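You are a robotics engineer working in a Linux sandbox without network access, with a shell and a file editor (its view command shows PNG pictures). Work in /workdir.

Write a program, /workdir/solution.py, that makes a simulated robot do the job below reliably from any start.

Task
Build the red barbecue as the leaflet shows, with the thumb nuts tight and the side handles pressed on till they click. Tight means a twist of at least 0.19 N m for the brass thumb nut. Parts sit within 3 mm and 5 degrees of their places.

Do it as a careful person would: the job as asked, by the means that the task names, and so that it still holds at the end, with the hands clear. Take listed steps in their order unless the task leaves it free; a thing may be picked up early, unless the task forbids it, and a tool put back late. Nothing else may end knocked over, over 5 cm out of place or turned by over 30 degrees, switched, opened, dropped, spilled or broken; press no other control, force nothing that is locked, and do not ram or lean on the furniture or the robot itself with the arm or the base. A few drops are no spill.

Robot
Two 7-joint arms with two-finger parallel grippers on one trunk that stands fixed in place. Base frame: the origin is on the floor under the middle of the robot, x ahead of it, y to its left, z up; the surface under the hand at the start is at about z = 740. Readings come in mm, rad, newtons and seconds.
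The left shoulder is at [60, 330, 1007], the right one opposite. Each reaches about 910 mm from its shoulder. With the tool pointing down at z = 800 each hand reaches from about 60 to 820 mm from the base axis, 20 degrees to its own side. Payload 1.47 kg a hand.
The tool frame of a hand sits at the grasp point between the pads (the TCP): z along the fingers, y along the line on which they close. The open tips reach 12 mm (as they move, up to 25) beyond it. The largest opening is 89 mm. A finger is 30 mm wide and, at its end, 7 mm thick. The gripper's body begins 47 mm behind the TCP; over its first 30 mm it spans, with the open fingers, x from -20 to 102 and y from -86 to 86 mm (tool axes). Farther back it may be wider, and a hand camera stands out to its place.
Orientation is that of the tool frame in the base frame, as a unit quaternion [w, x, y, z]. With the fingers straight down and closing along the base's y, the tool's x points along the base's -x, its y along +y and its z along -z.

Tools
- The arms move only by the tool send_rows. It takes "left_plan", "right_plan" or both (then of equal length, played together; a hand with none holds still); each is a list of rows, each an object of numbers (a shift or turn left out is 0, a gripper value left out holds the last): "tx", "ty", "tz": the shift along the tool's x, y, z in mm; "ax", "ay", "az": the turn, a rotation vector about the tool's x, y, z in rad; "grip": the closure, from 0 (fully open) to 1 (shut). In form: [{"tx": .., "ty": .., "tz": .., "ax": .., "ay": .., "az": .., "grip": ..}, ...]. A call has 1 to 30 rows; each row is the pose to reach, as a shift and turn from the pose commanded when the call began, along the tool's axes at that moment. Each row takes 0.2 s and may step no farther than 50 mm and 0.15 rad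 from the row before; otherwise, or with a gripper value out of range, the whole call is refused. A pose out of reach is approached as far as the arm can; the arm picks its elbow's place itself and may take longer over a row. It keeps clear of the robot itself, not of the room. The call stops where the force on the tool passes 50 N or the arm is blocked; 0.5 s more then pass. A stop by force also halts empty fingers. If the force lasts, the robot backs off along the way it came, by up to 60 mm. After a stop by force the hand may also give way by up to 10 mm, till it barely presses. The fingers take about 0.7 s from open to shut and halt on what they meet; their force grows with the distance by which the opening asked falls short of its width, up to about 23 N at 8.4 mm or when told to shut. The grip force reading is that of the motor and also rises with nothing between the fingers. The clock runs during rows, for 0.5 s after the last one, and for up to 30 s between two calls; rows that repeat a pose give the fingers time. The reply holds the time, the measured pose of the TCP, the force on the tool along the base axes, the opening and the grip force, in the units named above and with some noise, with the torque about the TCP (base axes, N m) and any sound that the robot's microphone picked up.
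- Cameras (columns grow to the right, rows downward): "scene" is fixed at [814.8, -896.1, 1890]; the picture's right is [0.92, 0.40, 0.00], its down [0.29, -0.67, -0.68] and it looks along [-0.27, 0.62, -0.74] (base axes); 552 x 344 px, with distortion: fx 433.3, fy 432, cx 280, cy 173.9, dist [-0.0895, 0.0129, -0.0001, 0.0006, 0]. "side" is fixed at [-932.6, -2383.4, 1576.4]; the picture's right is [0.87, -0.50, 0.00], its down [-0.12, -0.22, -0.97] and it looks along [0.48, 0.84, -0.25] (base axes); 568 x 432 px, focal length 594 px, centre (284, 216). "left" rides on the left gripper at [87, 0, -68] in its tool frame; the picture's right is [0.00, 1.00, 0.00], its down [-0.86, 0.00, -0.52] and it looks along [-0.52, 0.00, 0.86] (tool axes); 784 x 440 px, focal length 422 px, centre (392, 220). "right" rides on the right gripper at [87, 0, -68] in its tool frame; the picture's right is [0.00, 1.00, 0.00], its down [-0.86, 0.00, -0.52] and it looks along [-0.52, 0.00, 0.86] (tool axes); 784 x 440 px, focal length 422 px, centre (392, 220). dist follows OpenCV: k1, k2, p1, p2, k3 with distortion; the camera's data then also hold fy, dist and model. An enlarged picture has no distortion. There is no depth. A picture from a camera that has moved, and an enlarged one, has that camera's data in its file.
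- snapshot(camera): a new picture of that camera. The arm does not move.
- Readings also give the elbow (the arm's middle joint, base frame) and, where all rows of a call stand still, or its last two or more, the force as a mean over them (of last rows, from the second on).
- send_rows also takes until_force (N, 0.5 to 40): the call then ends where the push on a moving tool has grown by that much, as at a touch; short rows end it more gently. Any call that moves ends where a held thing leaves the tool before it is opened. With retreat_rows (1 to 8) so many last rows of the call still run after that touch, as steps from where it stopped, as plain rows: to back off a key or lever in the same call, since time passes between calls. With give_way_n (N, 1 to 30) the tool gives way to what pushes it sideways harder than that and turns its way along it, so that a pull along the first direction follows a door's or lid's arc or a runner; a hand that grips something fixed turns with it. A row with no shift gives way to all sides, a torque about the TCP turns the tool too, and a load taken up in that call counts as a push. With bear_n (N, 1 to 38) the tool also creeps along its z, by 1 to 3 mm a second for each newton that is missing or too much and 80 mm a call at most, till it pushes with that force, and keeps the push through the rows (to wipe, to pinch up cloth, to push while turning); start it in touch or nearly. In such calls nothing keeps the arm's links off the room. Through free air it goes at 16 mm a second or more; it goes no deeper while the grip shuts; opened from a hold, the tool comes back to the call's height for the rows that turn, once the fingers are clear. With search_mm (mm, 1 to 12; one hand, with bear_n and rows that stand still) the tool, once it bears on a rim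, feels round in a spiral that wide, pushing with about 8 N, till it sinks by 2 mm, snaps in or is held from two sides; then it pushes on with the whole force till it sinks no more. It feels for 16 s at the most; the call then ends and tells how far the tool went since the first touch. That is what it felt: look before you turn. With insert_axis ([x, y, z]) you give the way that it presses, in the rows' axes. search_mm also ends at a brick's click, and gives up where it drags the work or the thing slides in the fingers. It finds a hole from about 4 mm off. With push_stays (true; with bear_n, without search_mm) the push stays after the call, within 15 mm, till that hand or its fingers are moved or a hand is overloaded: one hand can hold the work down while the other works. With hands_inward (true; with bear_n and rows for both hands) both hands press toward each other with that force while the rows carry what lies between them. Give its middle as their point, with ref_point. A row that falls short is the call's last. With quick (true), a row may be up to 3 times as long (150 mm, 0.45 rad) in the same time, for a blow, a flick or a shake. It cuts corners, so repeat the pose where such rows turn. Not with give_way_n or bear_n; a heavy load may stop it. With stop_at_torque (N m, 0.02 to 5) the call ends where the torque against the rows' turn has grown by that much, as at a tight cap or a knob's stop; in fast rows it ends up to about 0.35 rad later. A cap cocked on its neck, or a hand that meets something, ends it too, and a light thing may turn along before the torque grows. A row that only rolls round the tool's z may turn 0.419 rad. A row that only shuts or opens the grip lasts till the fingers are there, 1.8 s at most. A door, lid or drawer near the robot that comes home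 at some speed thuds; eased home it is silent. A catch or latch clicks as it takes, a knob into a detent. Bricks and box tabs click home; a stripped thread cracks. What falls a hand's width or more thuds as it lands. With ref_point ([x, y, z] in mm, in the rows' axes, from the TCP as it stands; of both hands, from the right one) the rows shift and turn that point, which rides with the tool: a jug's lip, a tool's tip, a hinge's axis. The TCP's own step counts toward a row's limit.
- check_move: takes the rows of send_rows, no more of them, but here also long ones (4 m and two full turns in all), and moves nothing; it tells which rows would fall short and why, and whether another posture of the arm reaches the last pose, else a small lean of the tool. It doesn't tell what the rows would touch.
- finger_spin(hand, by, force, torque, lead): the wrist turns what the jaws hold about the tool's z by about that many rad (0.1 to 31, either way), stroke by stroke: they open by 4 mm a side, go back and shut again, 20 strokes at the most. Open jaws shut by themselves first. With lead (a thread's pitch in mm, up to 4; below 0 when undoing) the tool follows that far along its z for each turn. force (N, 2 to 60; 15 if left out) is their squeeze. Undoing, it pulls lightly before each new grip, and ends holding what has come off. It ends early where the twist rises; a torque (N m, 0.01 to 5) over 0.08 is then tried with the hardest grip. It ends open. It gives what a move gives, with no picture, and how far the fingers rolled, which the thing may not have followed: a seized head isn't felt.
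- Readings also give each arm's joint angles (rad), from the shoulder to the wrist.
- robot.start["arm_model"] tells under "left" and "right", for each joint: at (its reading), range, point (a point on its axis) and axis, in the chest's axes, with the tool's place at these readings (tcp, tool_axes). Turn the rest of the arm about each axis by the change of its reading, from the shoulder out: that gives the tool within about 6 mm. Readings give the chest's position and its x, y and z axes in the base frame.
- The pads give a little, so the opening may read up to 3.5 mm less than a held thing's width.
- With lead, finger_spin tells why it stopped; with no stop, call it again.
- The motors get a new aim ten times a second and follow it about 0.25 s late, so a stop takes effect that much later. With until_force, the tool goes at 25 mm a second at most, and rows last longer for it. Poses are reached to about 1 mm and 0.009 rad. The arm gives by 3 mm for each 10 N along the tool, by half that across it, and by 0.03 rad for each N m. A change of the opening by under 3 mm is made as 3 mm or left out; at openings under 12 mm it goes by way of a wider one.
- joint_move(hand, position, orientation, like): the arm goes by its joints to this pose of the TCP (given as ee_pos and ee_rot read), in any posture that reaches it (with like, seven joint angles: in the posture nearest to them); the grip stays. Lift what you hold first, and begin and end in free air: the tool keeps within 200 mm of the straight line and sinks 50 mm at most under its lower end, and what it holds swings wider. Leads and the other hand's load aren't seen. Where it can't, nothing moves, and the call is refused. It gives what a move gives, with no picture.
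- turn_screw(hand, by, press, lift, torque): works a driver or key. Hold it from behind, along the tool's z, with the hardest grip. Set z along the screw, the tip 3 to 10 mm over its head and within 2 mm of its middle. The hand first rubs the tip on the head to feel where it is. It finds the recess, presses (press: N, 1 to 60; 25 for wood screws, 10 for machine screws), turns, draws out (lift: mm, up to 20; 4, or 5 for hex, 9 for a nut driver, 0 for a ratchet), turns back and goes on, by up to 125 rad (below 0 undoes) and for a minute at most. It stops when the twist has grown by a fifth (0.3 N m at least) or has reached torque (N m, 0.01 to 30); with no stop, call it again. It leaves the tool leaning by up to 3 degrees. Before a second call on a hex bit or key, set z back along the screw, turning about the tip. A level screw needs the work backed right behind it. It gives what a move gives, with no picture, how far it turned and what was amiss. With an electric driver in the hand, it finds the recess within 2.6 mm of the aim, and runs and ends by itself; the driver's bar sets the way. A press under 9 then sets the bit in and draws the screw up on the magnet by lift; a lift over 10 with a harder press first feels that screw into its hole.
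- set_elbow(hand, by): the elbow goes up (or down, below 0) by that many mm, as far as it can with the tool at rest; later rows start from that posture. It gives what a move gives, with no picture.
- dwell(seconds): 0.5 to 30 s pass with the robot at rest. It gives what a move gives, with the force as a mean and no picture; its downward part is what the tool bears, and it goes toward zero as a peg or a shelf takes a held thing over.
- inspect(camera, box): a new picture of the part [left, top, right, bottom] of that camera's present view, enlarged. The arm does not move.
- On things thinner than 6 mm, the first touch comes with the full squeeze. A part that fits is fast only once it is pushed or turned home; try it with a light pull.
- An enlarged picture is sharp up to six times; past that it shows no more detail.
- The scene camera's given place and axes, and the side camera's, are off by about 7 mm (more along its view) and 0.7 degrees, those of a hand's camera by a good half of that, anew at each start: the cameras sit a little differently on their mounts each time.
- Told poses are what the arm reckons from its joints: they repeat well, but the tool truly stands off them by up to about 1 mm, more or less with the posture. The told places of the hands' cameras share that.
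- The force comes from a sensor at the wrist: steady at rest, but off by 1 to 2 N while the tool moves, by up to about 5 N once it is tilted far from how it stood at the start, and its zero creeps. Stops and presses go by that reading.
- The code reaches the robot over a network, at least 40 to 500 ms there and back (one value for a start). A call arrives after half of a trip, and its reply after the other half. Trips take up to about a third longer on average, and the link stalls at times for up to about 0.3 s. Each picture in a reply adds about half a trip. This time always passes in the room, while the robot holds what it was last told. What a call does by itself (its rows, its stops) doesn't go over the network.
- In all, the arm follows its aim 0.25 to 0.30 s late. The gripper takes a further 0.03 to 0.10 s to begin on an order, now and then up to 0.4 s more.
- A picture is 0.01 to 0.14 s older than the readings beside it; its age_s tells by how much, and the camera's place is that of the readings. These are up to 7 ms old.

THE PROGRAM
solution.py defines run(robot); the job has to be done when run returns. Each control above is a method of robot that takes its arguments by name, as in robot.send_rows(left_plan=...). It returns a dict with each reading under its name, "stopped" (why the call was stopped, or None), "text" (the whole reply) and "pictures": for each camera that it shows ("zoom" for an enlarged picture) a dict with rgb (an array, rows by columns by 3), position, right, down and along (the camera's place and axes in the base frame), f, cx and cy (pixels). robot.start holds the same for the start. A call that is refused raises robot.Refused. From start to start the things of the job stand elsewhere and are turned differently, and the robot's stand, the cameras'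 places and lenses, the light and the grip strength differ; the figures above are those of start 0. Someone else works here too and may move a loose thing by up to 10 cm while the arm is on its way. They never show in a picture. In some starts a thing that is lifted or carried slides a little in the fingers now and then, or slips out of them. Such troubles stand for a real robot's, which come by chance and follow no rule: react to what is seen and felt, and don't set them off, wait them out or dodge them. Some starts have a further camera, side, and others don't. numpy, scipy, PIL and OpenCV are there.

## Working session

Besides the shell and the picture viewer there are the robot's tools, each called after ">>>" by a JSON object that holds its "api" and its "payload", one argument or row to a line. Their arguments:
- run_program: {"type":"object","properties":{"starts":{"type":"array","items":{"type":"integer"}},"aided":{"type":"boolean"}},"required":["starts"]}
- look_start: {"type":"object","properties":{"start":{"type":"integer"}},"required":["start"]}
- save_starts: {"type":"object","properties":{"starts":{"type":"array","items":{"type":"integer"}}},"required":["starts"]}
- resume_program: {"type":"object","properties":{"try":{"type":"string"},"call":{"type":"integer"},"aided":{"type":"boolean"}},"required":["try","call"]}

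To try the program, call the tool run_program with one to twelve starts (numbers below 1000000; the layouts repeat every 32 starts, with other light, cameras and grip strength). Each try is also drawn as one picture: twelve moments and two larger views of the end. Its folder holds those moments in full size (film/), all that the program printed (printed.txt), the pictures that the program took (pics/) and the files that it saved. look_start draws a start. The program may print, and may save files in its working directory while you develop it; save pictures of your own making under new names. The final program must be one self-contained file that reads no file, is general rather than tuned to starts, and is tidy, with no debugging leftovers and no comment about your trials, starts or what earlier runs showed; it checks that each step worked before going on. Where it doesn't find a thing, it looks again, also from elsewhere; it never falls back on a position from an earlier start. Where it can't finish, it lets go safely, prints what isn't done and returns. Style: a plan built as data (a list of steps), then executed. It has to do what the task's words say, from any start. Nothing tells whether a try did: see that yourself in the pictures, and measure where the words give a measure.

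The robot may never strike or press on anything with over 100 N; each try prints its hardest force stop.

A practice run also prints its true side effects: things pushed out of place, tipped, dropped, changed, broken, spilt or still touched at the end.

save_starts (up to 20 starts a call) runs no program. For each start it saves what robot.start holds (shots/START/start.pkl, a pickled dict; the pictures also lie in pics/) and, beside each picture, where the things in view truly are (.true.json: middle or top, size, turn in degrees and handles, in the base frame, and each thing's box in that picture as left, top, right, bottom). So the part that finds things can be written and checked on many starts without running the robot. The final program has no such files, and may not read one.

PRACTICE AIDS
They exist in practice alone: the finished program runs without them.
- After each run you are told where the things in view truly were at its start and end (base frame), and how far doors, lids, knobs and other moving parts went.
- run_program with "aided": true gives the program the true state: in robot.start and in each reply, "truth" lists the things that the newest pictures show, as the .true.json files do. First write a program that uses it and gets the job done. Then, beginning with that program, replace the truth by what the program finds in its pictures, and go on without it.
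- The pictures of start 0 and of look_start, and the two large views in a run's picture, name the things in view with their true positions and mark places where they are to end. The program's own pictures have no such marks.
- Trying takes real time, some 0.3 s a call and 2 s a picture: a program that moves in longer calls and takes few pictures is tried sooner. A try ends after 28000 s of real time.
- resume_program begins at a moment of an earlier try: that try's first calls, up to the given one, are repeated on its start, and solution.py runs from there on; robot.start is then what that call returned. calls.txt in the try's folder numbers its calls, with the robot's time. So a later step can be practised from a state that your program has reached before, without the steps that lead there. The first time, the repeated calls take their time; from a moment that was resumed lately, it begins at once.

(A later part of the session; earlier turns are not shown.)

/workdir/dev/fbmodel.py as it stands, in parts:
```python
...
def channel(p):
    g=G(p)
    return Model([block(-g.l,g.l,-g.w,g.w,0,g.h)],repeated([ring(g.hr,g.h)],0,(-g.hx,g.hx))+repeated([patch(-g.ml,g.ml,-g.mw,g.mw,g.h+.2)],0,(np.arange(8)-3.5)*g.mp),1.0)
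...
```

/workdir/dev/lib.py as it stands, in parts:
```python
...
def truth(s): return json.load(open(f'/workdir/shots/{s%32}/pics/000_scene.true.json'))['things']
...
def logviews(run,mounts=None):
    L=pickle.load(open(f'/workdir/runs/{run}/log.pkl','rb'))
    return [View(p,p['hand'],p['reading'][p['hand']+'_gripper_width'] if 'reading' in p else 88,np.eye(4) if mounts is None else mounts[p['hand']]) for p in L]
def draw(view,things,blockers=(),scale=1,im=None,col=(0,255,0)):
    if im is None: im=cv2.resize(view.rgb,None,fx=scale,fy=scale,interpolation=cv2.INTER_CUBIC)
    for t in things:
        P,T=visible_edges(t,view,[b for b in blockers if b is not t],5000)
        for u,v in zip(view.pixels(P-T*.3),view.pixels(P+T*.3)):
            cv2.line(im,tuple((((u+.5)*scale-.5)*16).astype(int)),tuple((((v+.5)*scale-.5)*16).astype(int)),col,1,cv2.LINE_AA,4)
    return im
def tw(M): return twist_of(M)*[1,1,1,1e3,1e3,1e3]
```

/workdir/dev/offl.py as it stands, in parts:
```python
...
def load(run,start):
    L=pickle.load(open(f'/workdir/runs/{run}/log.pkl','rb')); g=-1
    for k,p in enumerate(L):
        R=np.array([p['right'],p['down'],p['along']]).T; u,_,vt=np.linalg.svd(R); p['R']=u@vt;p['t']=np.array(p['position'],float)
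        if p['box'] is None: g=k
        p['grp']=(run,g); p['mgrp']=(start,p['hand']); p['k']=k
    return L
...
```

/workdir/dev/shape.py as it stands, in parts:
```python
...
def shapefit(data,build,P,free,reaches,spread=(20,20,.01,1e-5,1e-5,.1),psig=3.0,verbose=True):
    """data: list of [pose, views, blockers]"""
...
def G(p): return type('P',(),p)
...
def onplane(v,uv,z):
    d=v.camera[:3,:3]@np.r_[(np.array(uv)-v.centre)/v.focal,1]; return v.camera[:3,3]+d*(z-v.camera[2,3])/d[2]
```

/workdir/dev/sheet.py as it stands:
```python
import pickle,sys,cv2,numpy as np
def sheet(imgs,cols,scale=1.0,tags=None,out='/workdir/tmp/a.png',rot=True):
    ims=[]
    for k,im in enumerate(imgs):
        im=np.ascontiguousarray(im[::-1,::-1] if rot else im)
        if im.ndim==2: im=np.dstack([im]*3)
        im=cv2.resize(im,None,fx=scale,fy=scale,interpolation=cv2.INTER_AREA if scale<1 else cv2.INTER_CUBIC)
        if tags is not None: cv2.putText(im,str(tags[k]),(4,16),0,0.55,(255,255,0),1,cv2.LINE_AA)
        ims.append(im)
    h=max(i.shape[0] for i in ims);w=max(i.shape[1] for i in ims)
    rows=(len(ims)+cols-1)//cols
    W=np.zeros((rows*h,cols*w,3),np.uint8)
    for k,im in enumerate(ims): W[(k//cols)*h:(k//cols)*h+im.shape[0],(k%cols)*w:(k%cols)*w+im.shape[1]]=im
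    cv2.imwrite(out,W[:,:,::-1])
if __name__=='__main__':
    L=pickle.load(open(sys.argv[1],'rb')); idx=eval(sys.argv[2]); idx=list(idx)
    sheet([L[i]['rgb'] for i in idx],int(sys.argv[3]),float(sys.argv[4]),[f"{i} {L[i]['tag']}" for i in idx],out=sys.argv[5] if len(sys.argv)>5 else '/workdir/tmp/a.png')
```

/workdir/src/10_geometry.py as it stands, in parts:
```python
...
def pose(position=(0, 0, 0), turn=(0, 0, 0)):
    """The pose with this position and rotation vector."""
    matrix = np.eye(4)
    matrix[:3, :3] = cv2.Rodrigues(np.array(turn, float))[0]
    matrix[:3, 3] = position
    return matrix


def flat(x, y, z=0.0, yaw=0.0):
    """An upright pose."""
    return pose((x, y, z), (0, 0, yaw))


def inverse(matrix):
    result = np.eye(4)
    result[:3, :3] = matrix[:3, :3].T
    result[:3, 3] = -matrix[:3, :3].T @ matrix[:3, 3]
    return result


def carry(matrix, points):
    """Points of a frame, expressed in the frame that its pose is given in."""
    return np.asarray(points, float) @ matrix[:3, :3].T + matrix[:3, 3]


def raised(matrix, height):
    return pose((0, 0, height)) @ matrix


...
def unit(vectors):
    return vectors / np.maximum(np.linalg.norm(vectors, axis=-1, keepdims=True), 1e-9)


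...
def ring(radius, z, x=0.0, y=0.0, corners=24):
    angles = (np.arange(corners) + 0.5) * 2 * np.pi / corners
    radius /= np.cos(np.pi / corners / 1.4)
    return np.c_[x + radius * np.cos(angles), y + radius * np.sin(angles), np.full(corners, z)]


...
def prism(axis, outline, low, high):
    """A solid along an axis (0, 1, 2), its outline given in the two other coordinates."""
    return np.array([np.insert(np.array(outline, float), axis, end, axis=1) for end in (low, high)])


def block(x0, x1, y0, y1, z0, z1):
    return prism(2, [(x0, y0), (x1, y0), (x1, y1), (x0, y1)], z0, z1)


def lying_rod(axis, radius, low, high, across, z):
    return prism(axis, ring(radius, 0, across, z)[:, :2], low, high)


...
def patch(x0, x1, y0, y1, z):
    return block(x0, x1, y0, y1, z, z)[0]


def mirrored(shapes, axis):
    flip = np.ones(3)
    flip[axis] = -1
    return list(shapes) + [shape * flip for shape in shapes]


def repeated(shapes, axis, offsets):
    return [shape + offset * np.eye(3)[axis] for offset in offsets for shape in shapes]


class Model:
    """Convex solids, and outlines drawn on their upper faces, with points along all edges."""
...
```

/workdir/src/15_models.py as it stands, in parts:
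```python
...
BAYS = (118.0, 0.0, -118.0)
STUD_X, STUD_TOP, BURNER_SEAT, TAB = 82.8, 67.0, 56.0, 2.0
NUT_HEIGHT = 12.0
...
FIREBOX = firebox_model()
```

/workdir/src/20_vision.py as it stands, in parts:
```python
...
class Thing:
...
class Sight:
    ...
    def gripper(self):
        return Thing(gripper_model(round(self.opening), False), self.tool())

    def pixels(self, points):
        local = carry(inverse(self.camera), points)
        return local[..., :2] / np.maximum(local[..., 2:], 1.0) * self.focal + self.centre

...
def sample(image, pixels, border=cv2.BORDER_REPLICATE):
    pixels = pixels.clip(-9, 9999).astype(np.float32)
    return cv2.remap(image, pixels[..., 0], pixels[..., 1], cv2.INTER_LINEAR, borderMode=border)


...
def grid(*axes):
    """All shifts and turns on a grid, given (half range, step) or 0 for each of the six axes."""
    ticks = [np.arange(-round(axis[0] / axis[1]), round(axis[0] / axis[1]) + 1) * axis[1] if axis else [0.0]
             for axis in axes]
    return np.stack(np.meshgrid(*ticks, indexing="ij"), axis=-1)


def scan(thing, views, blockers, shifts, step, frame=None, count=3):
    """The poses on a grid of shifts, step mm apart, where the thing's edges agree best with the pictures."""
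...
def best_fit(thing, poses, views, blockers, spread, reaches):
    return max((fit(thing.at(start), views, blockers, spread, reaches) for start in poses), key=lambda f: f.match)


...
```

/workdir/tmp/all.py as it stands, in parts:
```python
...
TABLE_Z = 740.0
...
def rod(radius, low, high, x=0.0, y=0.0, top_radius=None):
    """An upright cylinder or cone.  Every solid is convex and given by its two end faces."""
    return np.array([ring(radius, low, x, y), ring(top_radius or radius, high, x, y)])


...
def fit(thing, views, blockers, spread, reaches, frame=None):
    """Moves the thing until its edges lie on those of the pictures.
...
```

View /workdir/tmp/a.png

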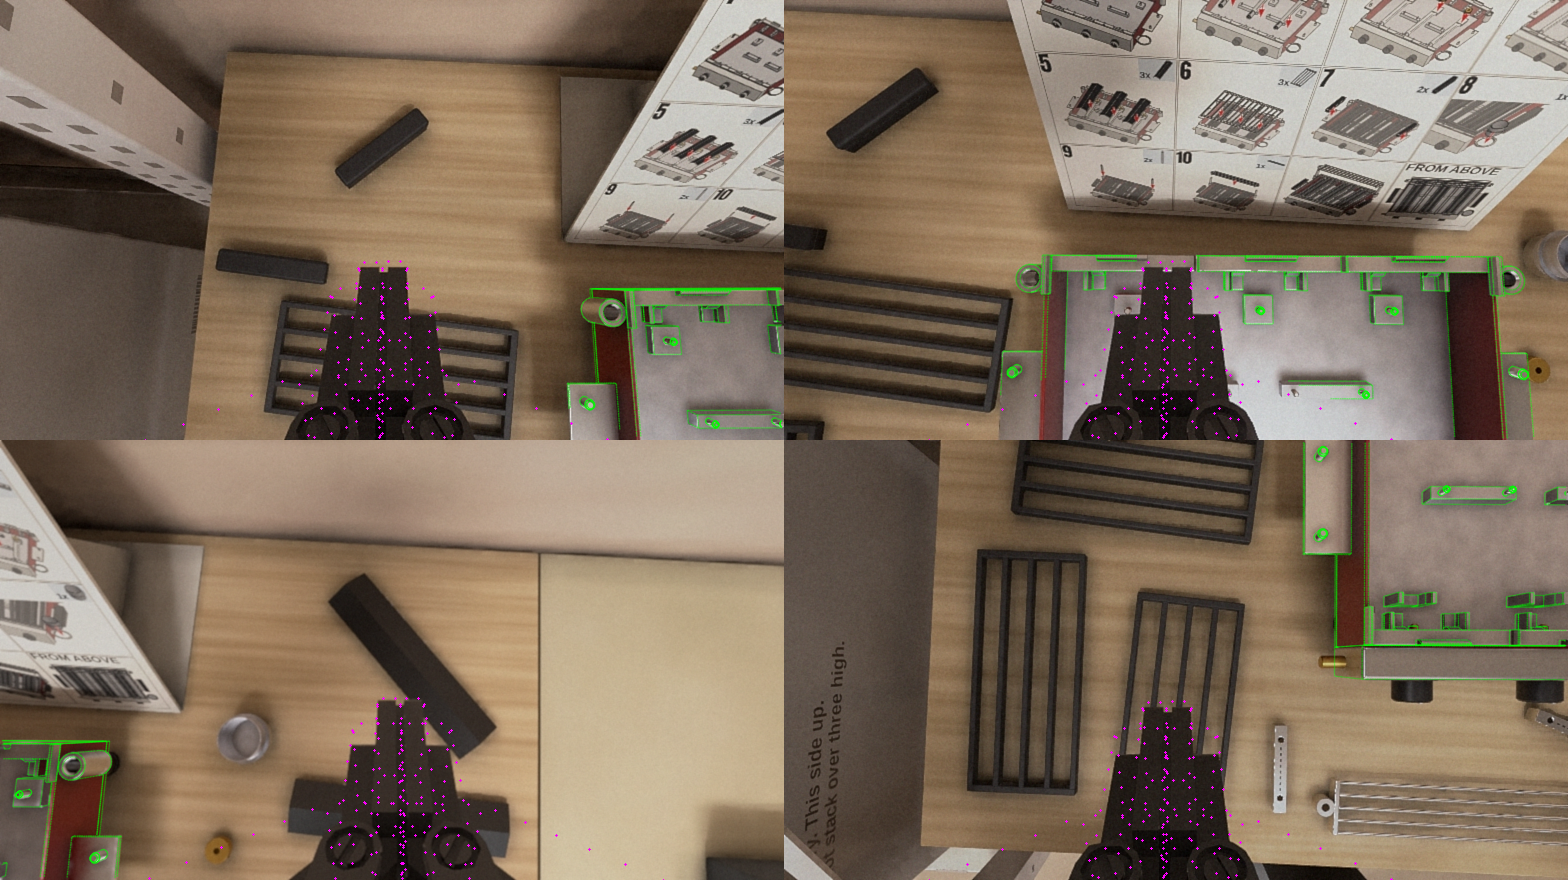

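```bash
cd /workdir && cat > tmp/z.py <<'E'
import sys; sys.path.insert(0,'/workdir/dev')
from shape import *
cal=pickle.load(open('/workdir/tmp/cal.pkl','rb'))
V=logviews('007_start65',cal[65][1])
for n,v,uv in(('tBL',1,(228,53)),('tBR',7,(540,113)),('tFL',0,(137,406)),('lBL',1,(561,77)),('lFL',1,(566,241)),('lFL',2,(284,209)),('lFR',2,(686,229)),('lFR',7,(181,272)),('lBR',7,(203,106))): print(n,onplane(V[v],uv,741))
TB=dict(l=372,w=600)
def table(p):
    g=G(p); return Model([block(-g.l,g.l,-g.w,g.w,-1,0)],[],8)
LF=dict(w=213,h=300,b=130,d=160,z=1)
def leaf(p):
    g=G(p); return Model([prism(1,[(0,g.z),(g.b,g.h),(g.b+2,g.h-1),(2,0)],-g.w,g.w),block(2,g.d,-g.w,g.w,0,g.z)],[],4)
dt=[];dl=[]
for s in range(64,76):
    V=logviews(f'007_start{s}',cal[s][1]); fb=Thing(FIREBOX,cal[s][0])
    t=Thing(table(TB),flat(fb.pose[0,3]+40,fb.pose[1,3],740)); c=scan(t,V,[fb],grid((100,5),(100,5),0,0,0,(0.04,0.01)),5)
    f=best_fit(t,c,V,[fb],(10,10,0,0,0,.02),(6,3)); dt.append([f.pose,V,[fb]])
    l=Thing(leaf(LF),f.pose@flat(150,0)); c=scan(l,V,[fb],grid((60,4),(60,4),0,0,0,(0.12,0.02)),4)
    g=best_fit(l,c,V,[fb],(10,10,0,0,0,.02),(6,3)); dl.append([g.pose,V,[fb]])
    print(s,tw(f.pose)[[0,1,5]],round(f.match,2),'leaf',tw(inverse(f.pose)@g.pose)[[0,1,5]],round(g.match,2),'fb',tw(inverse(f.pose)@fb.pose)[[0,1,5]])
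TB=shapefit(dt,table,TB,['l','w'],(6,3,1.5))
LF=shapefit(dl,leaf,LF,['w','b','d'],(15,10,6,3,1.5),psig=10)
ims=[draw(dl[j][1][k],[Thing(leaf(LF),dl[j][0]),Thing(table(TB),dt[j][0])],dl[j][2]) for j,k in((1,1),(1,7),(4,4),(4,2))]
sheet(ims,2,.8,rot=False)
E
python3 tmp/z.py
```

```text
tBL [978.92 572.74 741.  ]
tBR [ 983.04 -626.85  741.  ]
tFL [233.6  572.21 741.  ]
lBL [967.93 183.2  741.  ]
lFL [776.46 179.82 741.  ]
lFL [775.85 186.2  741.  ]
lFR [ 777.39 -239.23  741.  ]
lFR [ 776.33 -232.77  741.  ]
lBR [ 969.44 -232.94  741.  ]
64 [555.88 224.3   -1.35] 0.5 leaf [167.85 -13.15  24.67] 0.43 fb [-46.93 -11.46  -5.51]
65 [644.14 -25.79   1.52] 0.35 leaf [132.27   3.     6.9 ] 0.42 fb [-39.33  13.65  48.46]
66 [555.74 123.65  -3.46] 0.47 leaf [125.57   3.14   1.11] 0.44 fb [-38.89  18.3  -42.89]
67 [606.44  73.15  -0.02] 0.42 leaf [127.41  20.53 -23.78] 0.32 fb [-42.25  18.65  36.13]
68 [606.17  72.04   0.92] 0.35 leaf [118.51  -0.21 -21.34] 0.4 fb [-38.12   1.7    0.47]
69 [555.43  23.05  -0.18] 0.44 leaf [142.01  27.65  35.62] 0.39 fb [-24.91  -2.45 -46.3 ]
70 [533.08  74.24   3.23] 0.41 leaf [196.82  43.47 -11.04] 0.3 fb [ 35.1   10.54 -14.64]
71 [533.52  73.59   0.89] 0.44 leaf [210.23   3.1  -25.13] 0.31 fb [34.23 19.21  9.28]
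72 [608.29 -26.53  -0.74] 0.39 leaf [158.38   2.69 -13.98] 0.45 fb [ -25.87   -1.13 -102.75]
73 [607.83 123.15  -0.21] 0.38 leaf [169.83   2.91   7.48] 0.43 fb [-14.03  -8.56 -98.23]
74 [555.39 174.13  -1.74] 0.49 leaf [143.03  16.88  -6.24] 0.38 fb [-27.16  10.02 -90.56]
75 [532.5   74.     1.29] 0.48 leaf [155.64  10.57  57.75] 0.41 fb [ -8.62 -17.04   6.84]
l=374.77, w=600.35 match 0.57
w=209.91, b=165.94, d=193.90 match 0.62
```

View /workdir/tmp/a.png

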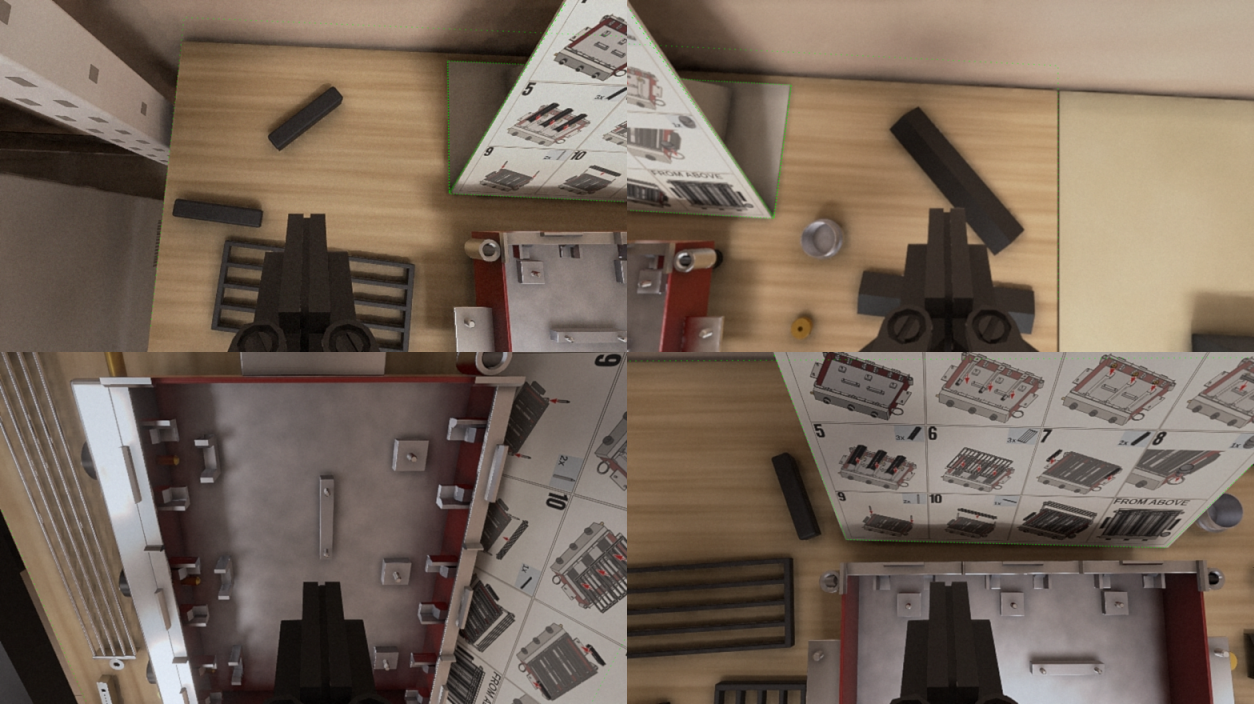

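```bash
cd /workdir && cat >> src/15_models.py <<'E'
KNOBS = Model([*repeated([lying_rod(0, 17, -180, -158.6, 0, 68)], 1, BAYS), lying_rod(1, 7, 178.8, 208, -144, 66),
               rod(28, 66, 71.3, -102, -212), *mirrored(mirrored([rod(12, 0, 42, 105, 155)], 0), 1)], spacing=6.0)
TABLE = Model([block(-375, 375, -600, 600, -30, 0)], spacing=30.0)
WALL_AND_SHELF = Model([block(378, 480, -700, 700, 0, 900), block(-800, 380, 620, 700, 0, 900)], spacing=40.0)
LEAFLET = Model([prism(1, [(0, 1), (166, 300), (168, 299), (2, 0)], -210, 210), block(2, 194, -210, 210, 0, 1)],
                spacing=4.0)
BOARD = Model([block(-125, 125, -48, 48, 0, 18)], spacing=3.0)
PEDESTAL = Model([rod(72, 0, 330)], spacing=15.0)


@dataclass(eq=False)
class Kind:
    """A kind of part.  Its origin is on its underside, its x along its length."""
    name: str
    count: int
    model: Model
    tone: str
    turns: int          # in how many directions it looks the same; 0 if it is round
    width: float        # between the fingers
    sides: tuple        # the heights between which the fingers may hold it
    holds: tuple        # where along its length they may, the best place first
    lead: float         # how far it goes down from the first touch to its seat
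    seen_at: float = 0  # the height at which it shows best from above, if not its middle


def burner_model():
    neck = np.array([prism(0, [(-14, 0), (14, 0), (14, TAB), (-14, TAB)], -15, 0)[0],
                     prism(0, [(-9, 3), (9, 3), (6.3, 15.8), (-6.3, 15.8)], -33, 0)[0]])
    return Model([block(-15, 15, -14, 14, 0, TAB), neck, lying_rod(0, 9, -157.5, -33, 0, 9.5),
                  lying_rod(0, 9.5, -187, -157.5, 0, 9.5)], [ring(3.7, TAB), patch(-182, -164, -3, 3, 19.3)], 1.0)


BURNER = Kind("burner", 3, burner_model(), "steel", 1, 18.0, (2, 18), (-70, -95, -55), 17.0)
NUT = Kind("thumb nut", 3, Model([rod(12, 0, NUT_HEIGHT)], [ring(3, NUT_HEIGHT)], 1.0),
           "brass", 0, 24.0, (2, NUT_HEIGHT), (0,), 0.0)
CHANNEL = Kind("flame channel", 2, Model([block(-45, 45, -6.5, 6.5, 0, 14)], repeated([ring(3.2, 14)], 0, (-30, 30)), 1.0),
               "steel", 2, 13.0, (3, 14), (0, -15, 15), 10.0)
TENT = Kind("heat tent", 3, Model([prism(0, [(-27, 0), (27, 0), (27, 7), (0, 20), (-27, 7)], -113, 113)], spacing=2.0),
            "black", 2, 54.0, (1.5, 7), (0, -15, 15), 10.0)
GRATE = Kind("grate", 3, Model(mirrored([block(118.5, 125, -56, 56, 0, 13)], 0) + repeated(
    [block(-118.5, 118.5, -3, 3, 0, 13)], 1, np.arange(-2, 3) * 26.5), spacing=2.0), "black", 2, 59.0, (2, 13), (0,), 9.0)
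HANDLE = Kind("side handle", 2, Model([block(-55, 55, -11, 11, 0, 22)], spacing=1.5),
              "black", 2, 22.0, (6, 22), (0, -20, 20), 12.0)
CUP = Kind("grease cup", 1, Model([rod(22, 0, 20), rod(25.5, 20, 23), rod(22, 23, 42)], [ring(21, 42)], 1.0),
           "steel", 0, 44.0, (25, 42), (0,), 21.0)
POST = Kind("rack post", 2, Model([rod(6, 0, 108), rod(3.6, 108, 121), rod(3.6, 121, 124, top_radius=1.5)], spacing=1.0),
            "steel", 0, 12.0, (68, 108), (0,), 31.0, 116.0)
RACK = Kind("warming rack", 1, Model(
    mirrored([rod(9.4, 0, 16, 192), block(179, 183.4, -28, 28, 0, 16)], 0)
    + [lying_rod(0, 2, -179, 179, 13 * index, 14) for index in range(-2, 3)], mirrored([ring(4.2, 16, 192)], 0)),
    "steel", 2, 56.0, (5, 16), (0,), 17.0, 13.0)
KINDS = (GRATE, TENT, RACK, BURNER, HANDLE, CUP, CHANNEL, POST, NUT)
E
cat > src/25_finding.py <<'E'


# ---------------------------------------------------------------------------------------------
# Finding things by their colours
# ---------------------------------------------------------------------------------------------

def silhouette(view, things, grow=0):
    """The pixels that these things cover."""
    mask = np.zeros(view.size[::-1], np.uint8)
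    for thing in things:
        for solid in thing.model.solids:
            corners = carry(thing.pose, solid.reshape(-1, 3))
            if carry(inverse(view.camera), corners)[:, 2].max() > 5:
                outline = cv2.convexHull(view.pixels(corners).clip(-3e4, 3e4).round().astype(np.int32))
                cv2.fillConvexPoly(mask, outline, 1)
    return cv2.dilate(mask, np.ones((2 * grow + 1,) * 2, np.uint8)) > 0


def tones(view, table, covers):
    """How far each pixel is grey, dark and brass, compared with the wood of the table."""
    if "tones" not in view.images:
        red, green, blue = np.log(cv2.GaussianBlur(view.rgb.astype(np.float32), (0, 0), 1.0) + 6).transpose(2, 0, 1)
        cool, yellow, light = blue - red, green - (red + blue) / 2, (red + green + blue) / 3
        bare = silhouette(view, [table]) & ~silhouette(view, [view.gripper(), *covers], 4)
        if bare.sum() < 2000:
            bare[:] = True
        counts, steps = np.histogram(cool[bare], np.arange(-1.2, 0.5, 0.02))
        counts = ndimage.gaussian_filter1d(counts.astype(float), 1.5)
        warmest = np.flatnonzero((counts == ndimage.maximum_filter1d(counts, 7)) & (counts > 0.4 * counts.max()))[0]
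        wood = bare & (np.abs(cool - steps[warmest] - 0.01) < 0.05)
        cool, yellow, light = (channel - np.median(channel[wood]) for channel in (cool, yellow, light))
        brass = (np.minimum(yellow - 0.06, -0.5 * cool - 0.08) / 0.05).clip(0, 1)
        view.images["tones"] = np.dstack([((cool - 0.06) / 0.08).clip(0, 1), ((-light - 0.45) / 0.3).clip(0, 1), brass])
    return view.images["tones"]


class Chart:
    """The views merged into a map of one level: 1 where it has the tone, -1 where wood, 0 where unknown."""

    def __init__(self, views, table, covers, tone, height, centre, half, cell=2.0):
        self.cell, self.corner = cell, np.asarray(centre[:2]) - half
        xs, ys = (self.corner[axis] + np.arange(0, 2 * half[axis], cell) for axis in (0, 1))
        points = np.dstack(np.broadcast_arrays(xs[:, None], ys, height))
        total, self.seen = np.zeros(points.shape[:2]), np.zeros(points.shape[:2])
        for view in views:
            grey, dark, brass = tones(view, table, covers).transpose(2, 0, 1)
            wood = (1 - grey) * (1 - brass)
            evidence = {"steel": grey * (1 - 0.7 * dark) - wood, "black": grey * dark - wood, "wood": wood - grey}[tone]
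            free = ~silhouette(view, [view.gripper(), *covers], 2)
            found = sample(np.dstack([evidence * free, free]).astype(np.float32), view.pixels(points), cv2.BORDER_CONSTANT)
            weight = unit(view.camera[:3, 3] - points)[..., 2] ** 6
            total += found[..., 0] * weight
            self.seen += found[..., 1] * weight
        self.evidence = (total / (self.seen + 0.01)).astype(np.float32)

    def best_places(self, model, yaws, band, count):
        """The places, as (score, x, y, yaw), where the model has the tone and its surroundings don't."""
        middle = (model.low + model.high) / 2
        radius = int((np.linalg.norm((model.high - middle)[:2]) + band + 4) / self.cell) + 1
        scores = []
        for yaw in yaws:
            inside = np.zeros((2 * radius + 1,) * 2, np.uint8)
            for solid in model.solids:
                corners = carry(flat(0, 0, 0, yaw), solid.reshape(-1, 3) - middle)[:, 1::-1] / self.cell + radius
                cv2.fillConvexPoly(inside, cv2.convexHull((corners * 16).astype(np.int32)), 1, shift=4)
            gap = cv2.distanceTransform(1 - inside, cv2.DIST_L2, 3) * self.cell
            around = (gap > 3) & (gap <= 3 + band)
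            kernel = (inside / inside.sum() - around / around.sum()) / 2
            scores.append(cv2.filter2D(self.evidence, -1, kernel.astype(np.float32), borderType=cv2.BORDER_CONSTANT))
        scores = np.array(scores)
        peaks = np.flatnonzero((scores == ndimage.maximum_filter(scores, (5, 7, 7), mode="wrap")) & (scores > 0.2))
        places = []
        for peak in peaks[np.argsort(-scores.flat[peaks])[:count]]:
            turn, *cell = np.unravel_index(peak, scores.shape)
            place = flat(*(self.corner + np.array(cell) * self.cell), 0, yaws[turn]) @ flat(*-middle[:2])
            places.append((scores.flat[peak], place))
        return places


ON_TABLE = np.array([5.0, 5.0, 0.5, 0.004, 0.004, 0.08])


def find_lying(kind, views, table, covers, centre, half):
    """The fit of the most likely part of this kind that rests on the table, or None."""
    model, floor = kind.model, TABLE_Z + 4 * (kind is POST)
    chart = Chart(views, table, covers, kind.tone, TABLE_Z + (kind.seen_at or 0.6 * model.high[2]), centre, half)
    length = model.high[0] - model.low[0]
    yaws = np.arange(0, 2 * np.pi / kind.turns, np.pi / max(24, length // 5)) if kind.turns else [0.0]
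    spread = ON_TABLE * (1, 1, 1, 1, 1, kind.turns > 0)
    best, best_score = None, 0.0
    for score, place in chart.best_places(model, yaws, 6, 4):
        found = fit(Thing(model, raised(place, floor)), views, covers, spread, (4, 2, 1))
        if found.match > 0.35 and score * found.match > max(best_score, 0.16):
            best, best_score = found, score * found.match
            best.score = score
    return best
E
cat > tmp/det.py <<'E'
import sys; sys.path.insert(0,'/workdir/dev')
from lib import *
cal=pickle.load(open('/workdir/tmp/cal.pkl','rb'))
NAME={'short burner tube':BURNER,'short heat tent':TENT,'narrow iron grate':GRATE,'flame channel':CHANNEL,'rack post':POST,'warming rack':RACK,'grease cup':CUP}
out={}
for s in eval(sys.argv[1]):
    V=logviews(f'007_start{s}',cal[s][1]); fb=Thing(FIREBOX,cal[s][0]); t0=time.time()
    table=Thing(TABLE,flat(fb.pose[0,3]+30,fb.pose[1,3],740)); covers=[fb,Thing(KNOBS,fb.pose)]
    ch=Chart(V,table,covers,'wood',740,table.pose[:3,3],(520,750),5)
    sc,pl=ch.best_places(Model([block(-375,375,-600,600,-1,0)],spacing=50),np.arange(-.1,.11,.02),40,1)[0]; table.pose=raised(pl,740)
    l=Thing(LEAFLET,table.pose@flat(160,0)); c=scan(l,V,[fb],grid((60,4),(60,4),0,0,0,(0.12,0.02)),4)
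    g=best_fit(l,c,V,[fb],(10,10,0,0,0,.02),(6,3,1.5)); l.pose=g.pose; covers.append(l)
    print(s,'table %.2f'%sc,tw(table.pose)[[0,1,5]],'leaf %.2f'%g.match,end=' ')
    parts=[]
    for kind in KINDS[:-1]:
        print(kind.name[-4:],end=' ')
        for n in range(kind.count+1):
            f=find_lying(kind,V,table,covers,table.pose[:3,3]-(0,60,0),(390,680))
            if f is None: 
                if n<kind.count: print('MISSING',end=' ')
                break
            mid=carry(f.pose,(kind.model.low+kind.model.high)/2)
            e=min([np.linalg.norm(mid[:2]-t['centre'][:2]) for t in truth(s) if NAME.get(t['name']) is kind]+[99])
            print(('EXTRA ' if n==kind.count else '')+'%.2f/%.2f(%.0f)'%(f.score,f.match,e),end=' ')
            if n<kind.count: t=Thing(kind.model,f.pose); covers.append(t); parts.append((kind.name,f.pose))
    print('%.0fs'%(time.time()-t0)); out[s]=(table.pose,l.pose,parts)
pickle.dump(out,open('/workdir/tmp/det.pkl','wb'))
E
python3 tmp/det.py "range(64,67)"
```

```text
64 table 0.51 [558.94 222.91   0.  ] leaf 0.56 rate 0.79/0.72(2) 0.76/0.67(1) 0.66/0.69(1) EXTRA 0.42/0.66(1) tent 0.89/0.76(1) 0.77/0.79(1) 0.80/0.76(0) EXTRA 0.48/0.79(1) rack 0.83/0.56(0) EXTRA 0.43/0.66(0) rner 0.74/0.58(1) 0.70/0.58(1) 0.64/0.59(0) ndle 0.93/0.81(99) 0.92/0.67(99) EXTRA 0.47/0.70(99)  cup 0.93/0.61(2) EXTRA 0.34/0.62(2) nnel 0.83/0.66(1) 0.62/0.62(1) EXTRA 0.60/0.50(99) post 0.77/0.50(1) 0.62/0.47(1) 36s
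65 table 0.46 [609.79 -27.2    0.  ] leaf 0.65 rate 0.76/0.76(1) 0.70/0.67(0) 0.59/0.67(1) EXTRA 0.37/0.76(1) tent 0.88/0.74(1) 0.80/0.79(1) 0.72/0.76(2) EXTRA 0.47/0.79(1) rack 0.70/0.59(2) EXTRA 0.32/0.68(1) rner 0.74/0.59(0) 0.74/0.56(0) MISSING ndle 0.89/0.74(99) 0.83/0.75(99) EXTRA 0.42/0.78(99)  cup 0.93/0.52(1) EXTRA 0.49/0.54(1) nnel 0.74/0.63(1) 0.64/0.63(1) EXTRA 0.61/0.46(99) post 0.77/0.53(1) MISSING 32s
66 table 0.49 [546.92 122.08   0.  ] leaf 0.56 rate 0.78/0.68(1) 0.80/0.61(1) 0.68/0.62(1) EXTRA 0.43/0.62(1) tent 0.79/0.74(1) 0.79/0.71(2) 0.66/0.71(0) EXTRA 0.46/0.73(1) rack 0.79/0.56(1) EXTRA 0.41/0.60(1) rner 0.70/0.57(0) 0.69/0.57(1) MISSING ndle 0.89/0.74(99) 0.89/0.69(99)  cup 0.88/0.46(1) EXTRA 0.49/0.46(1) nnel 0.84/0.64(0) 0.73/0.56(0) EXTRA 0.75/0.52(99) post 0.59/0.59(99) 0.62/0.35(99) EXTRA 0.59/0.48(99) 37s
```

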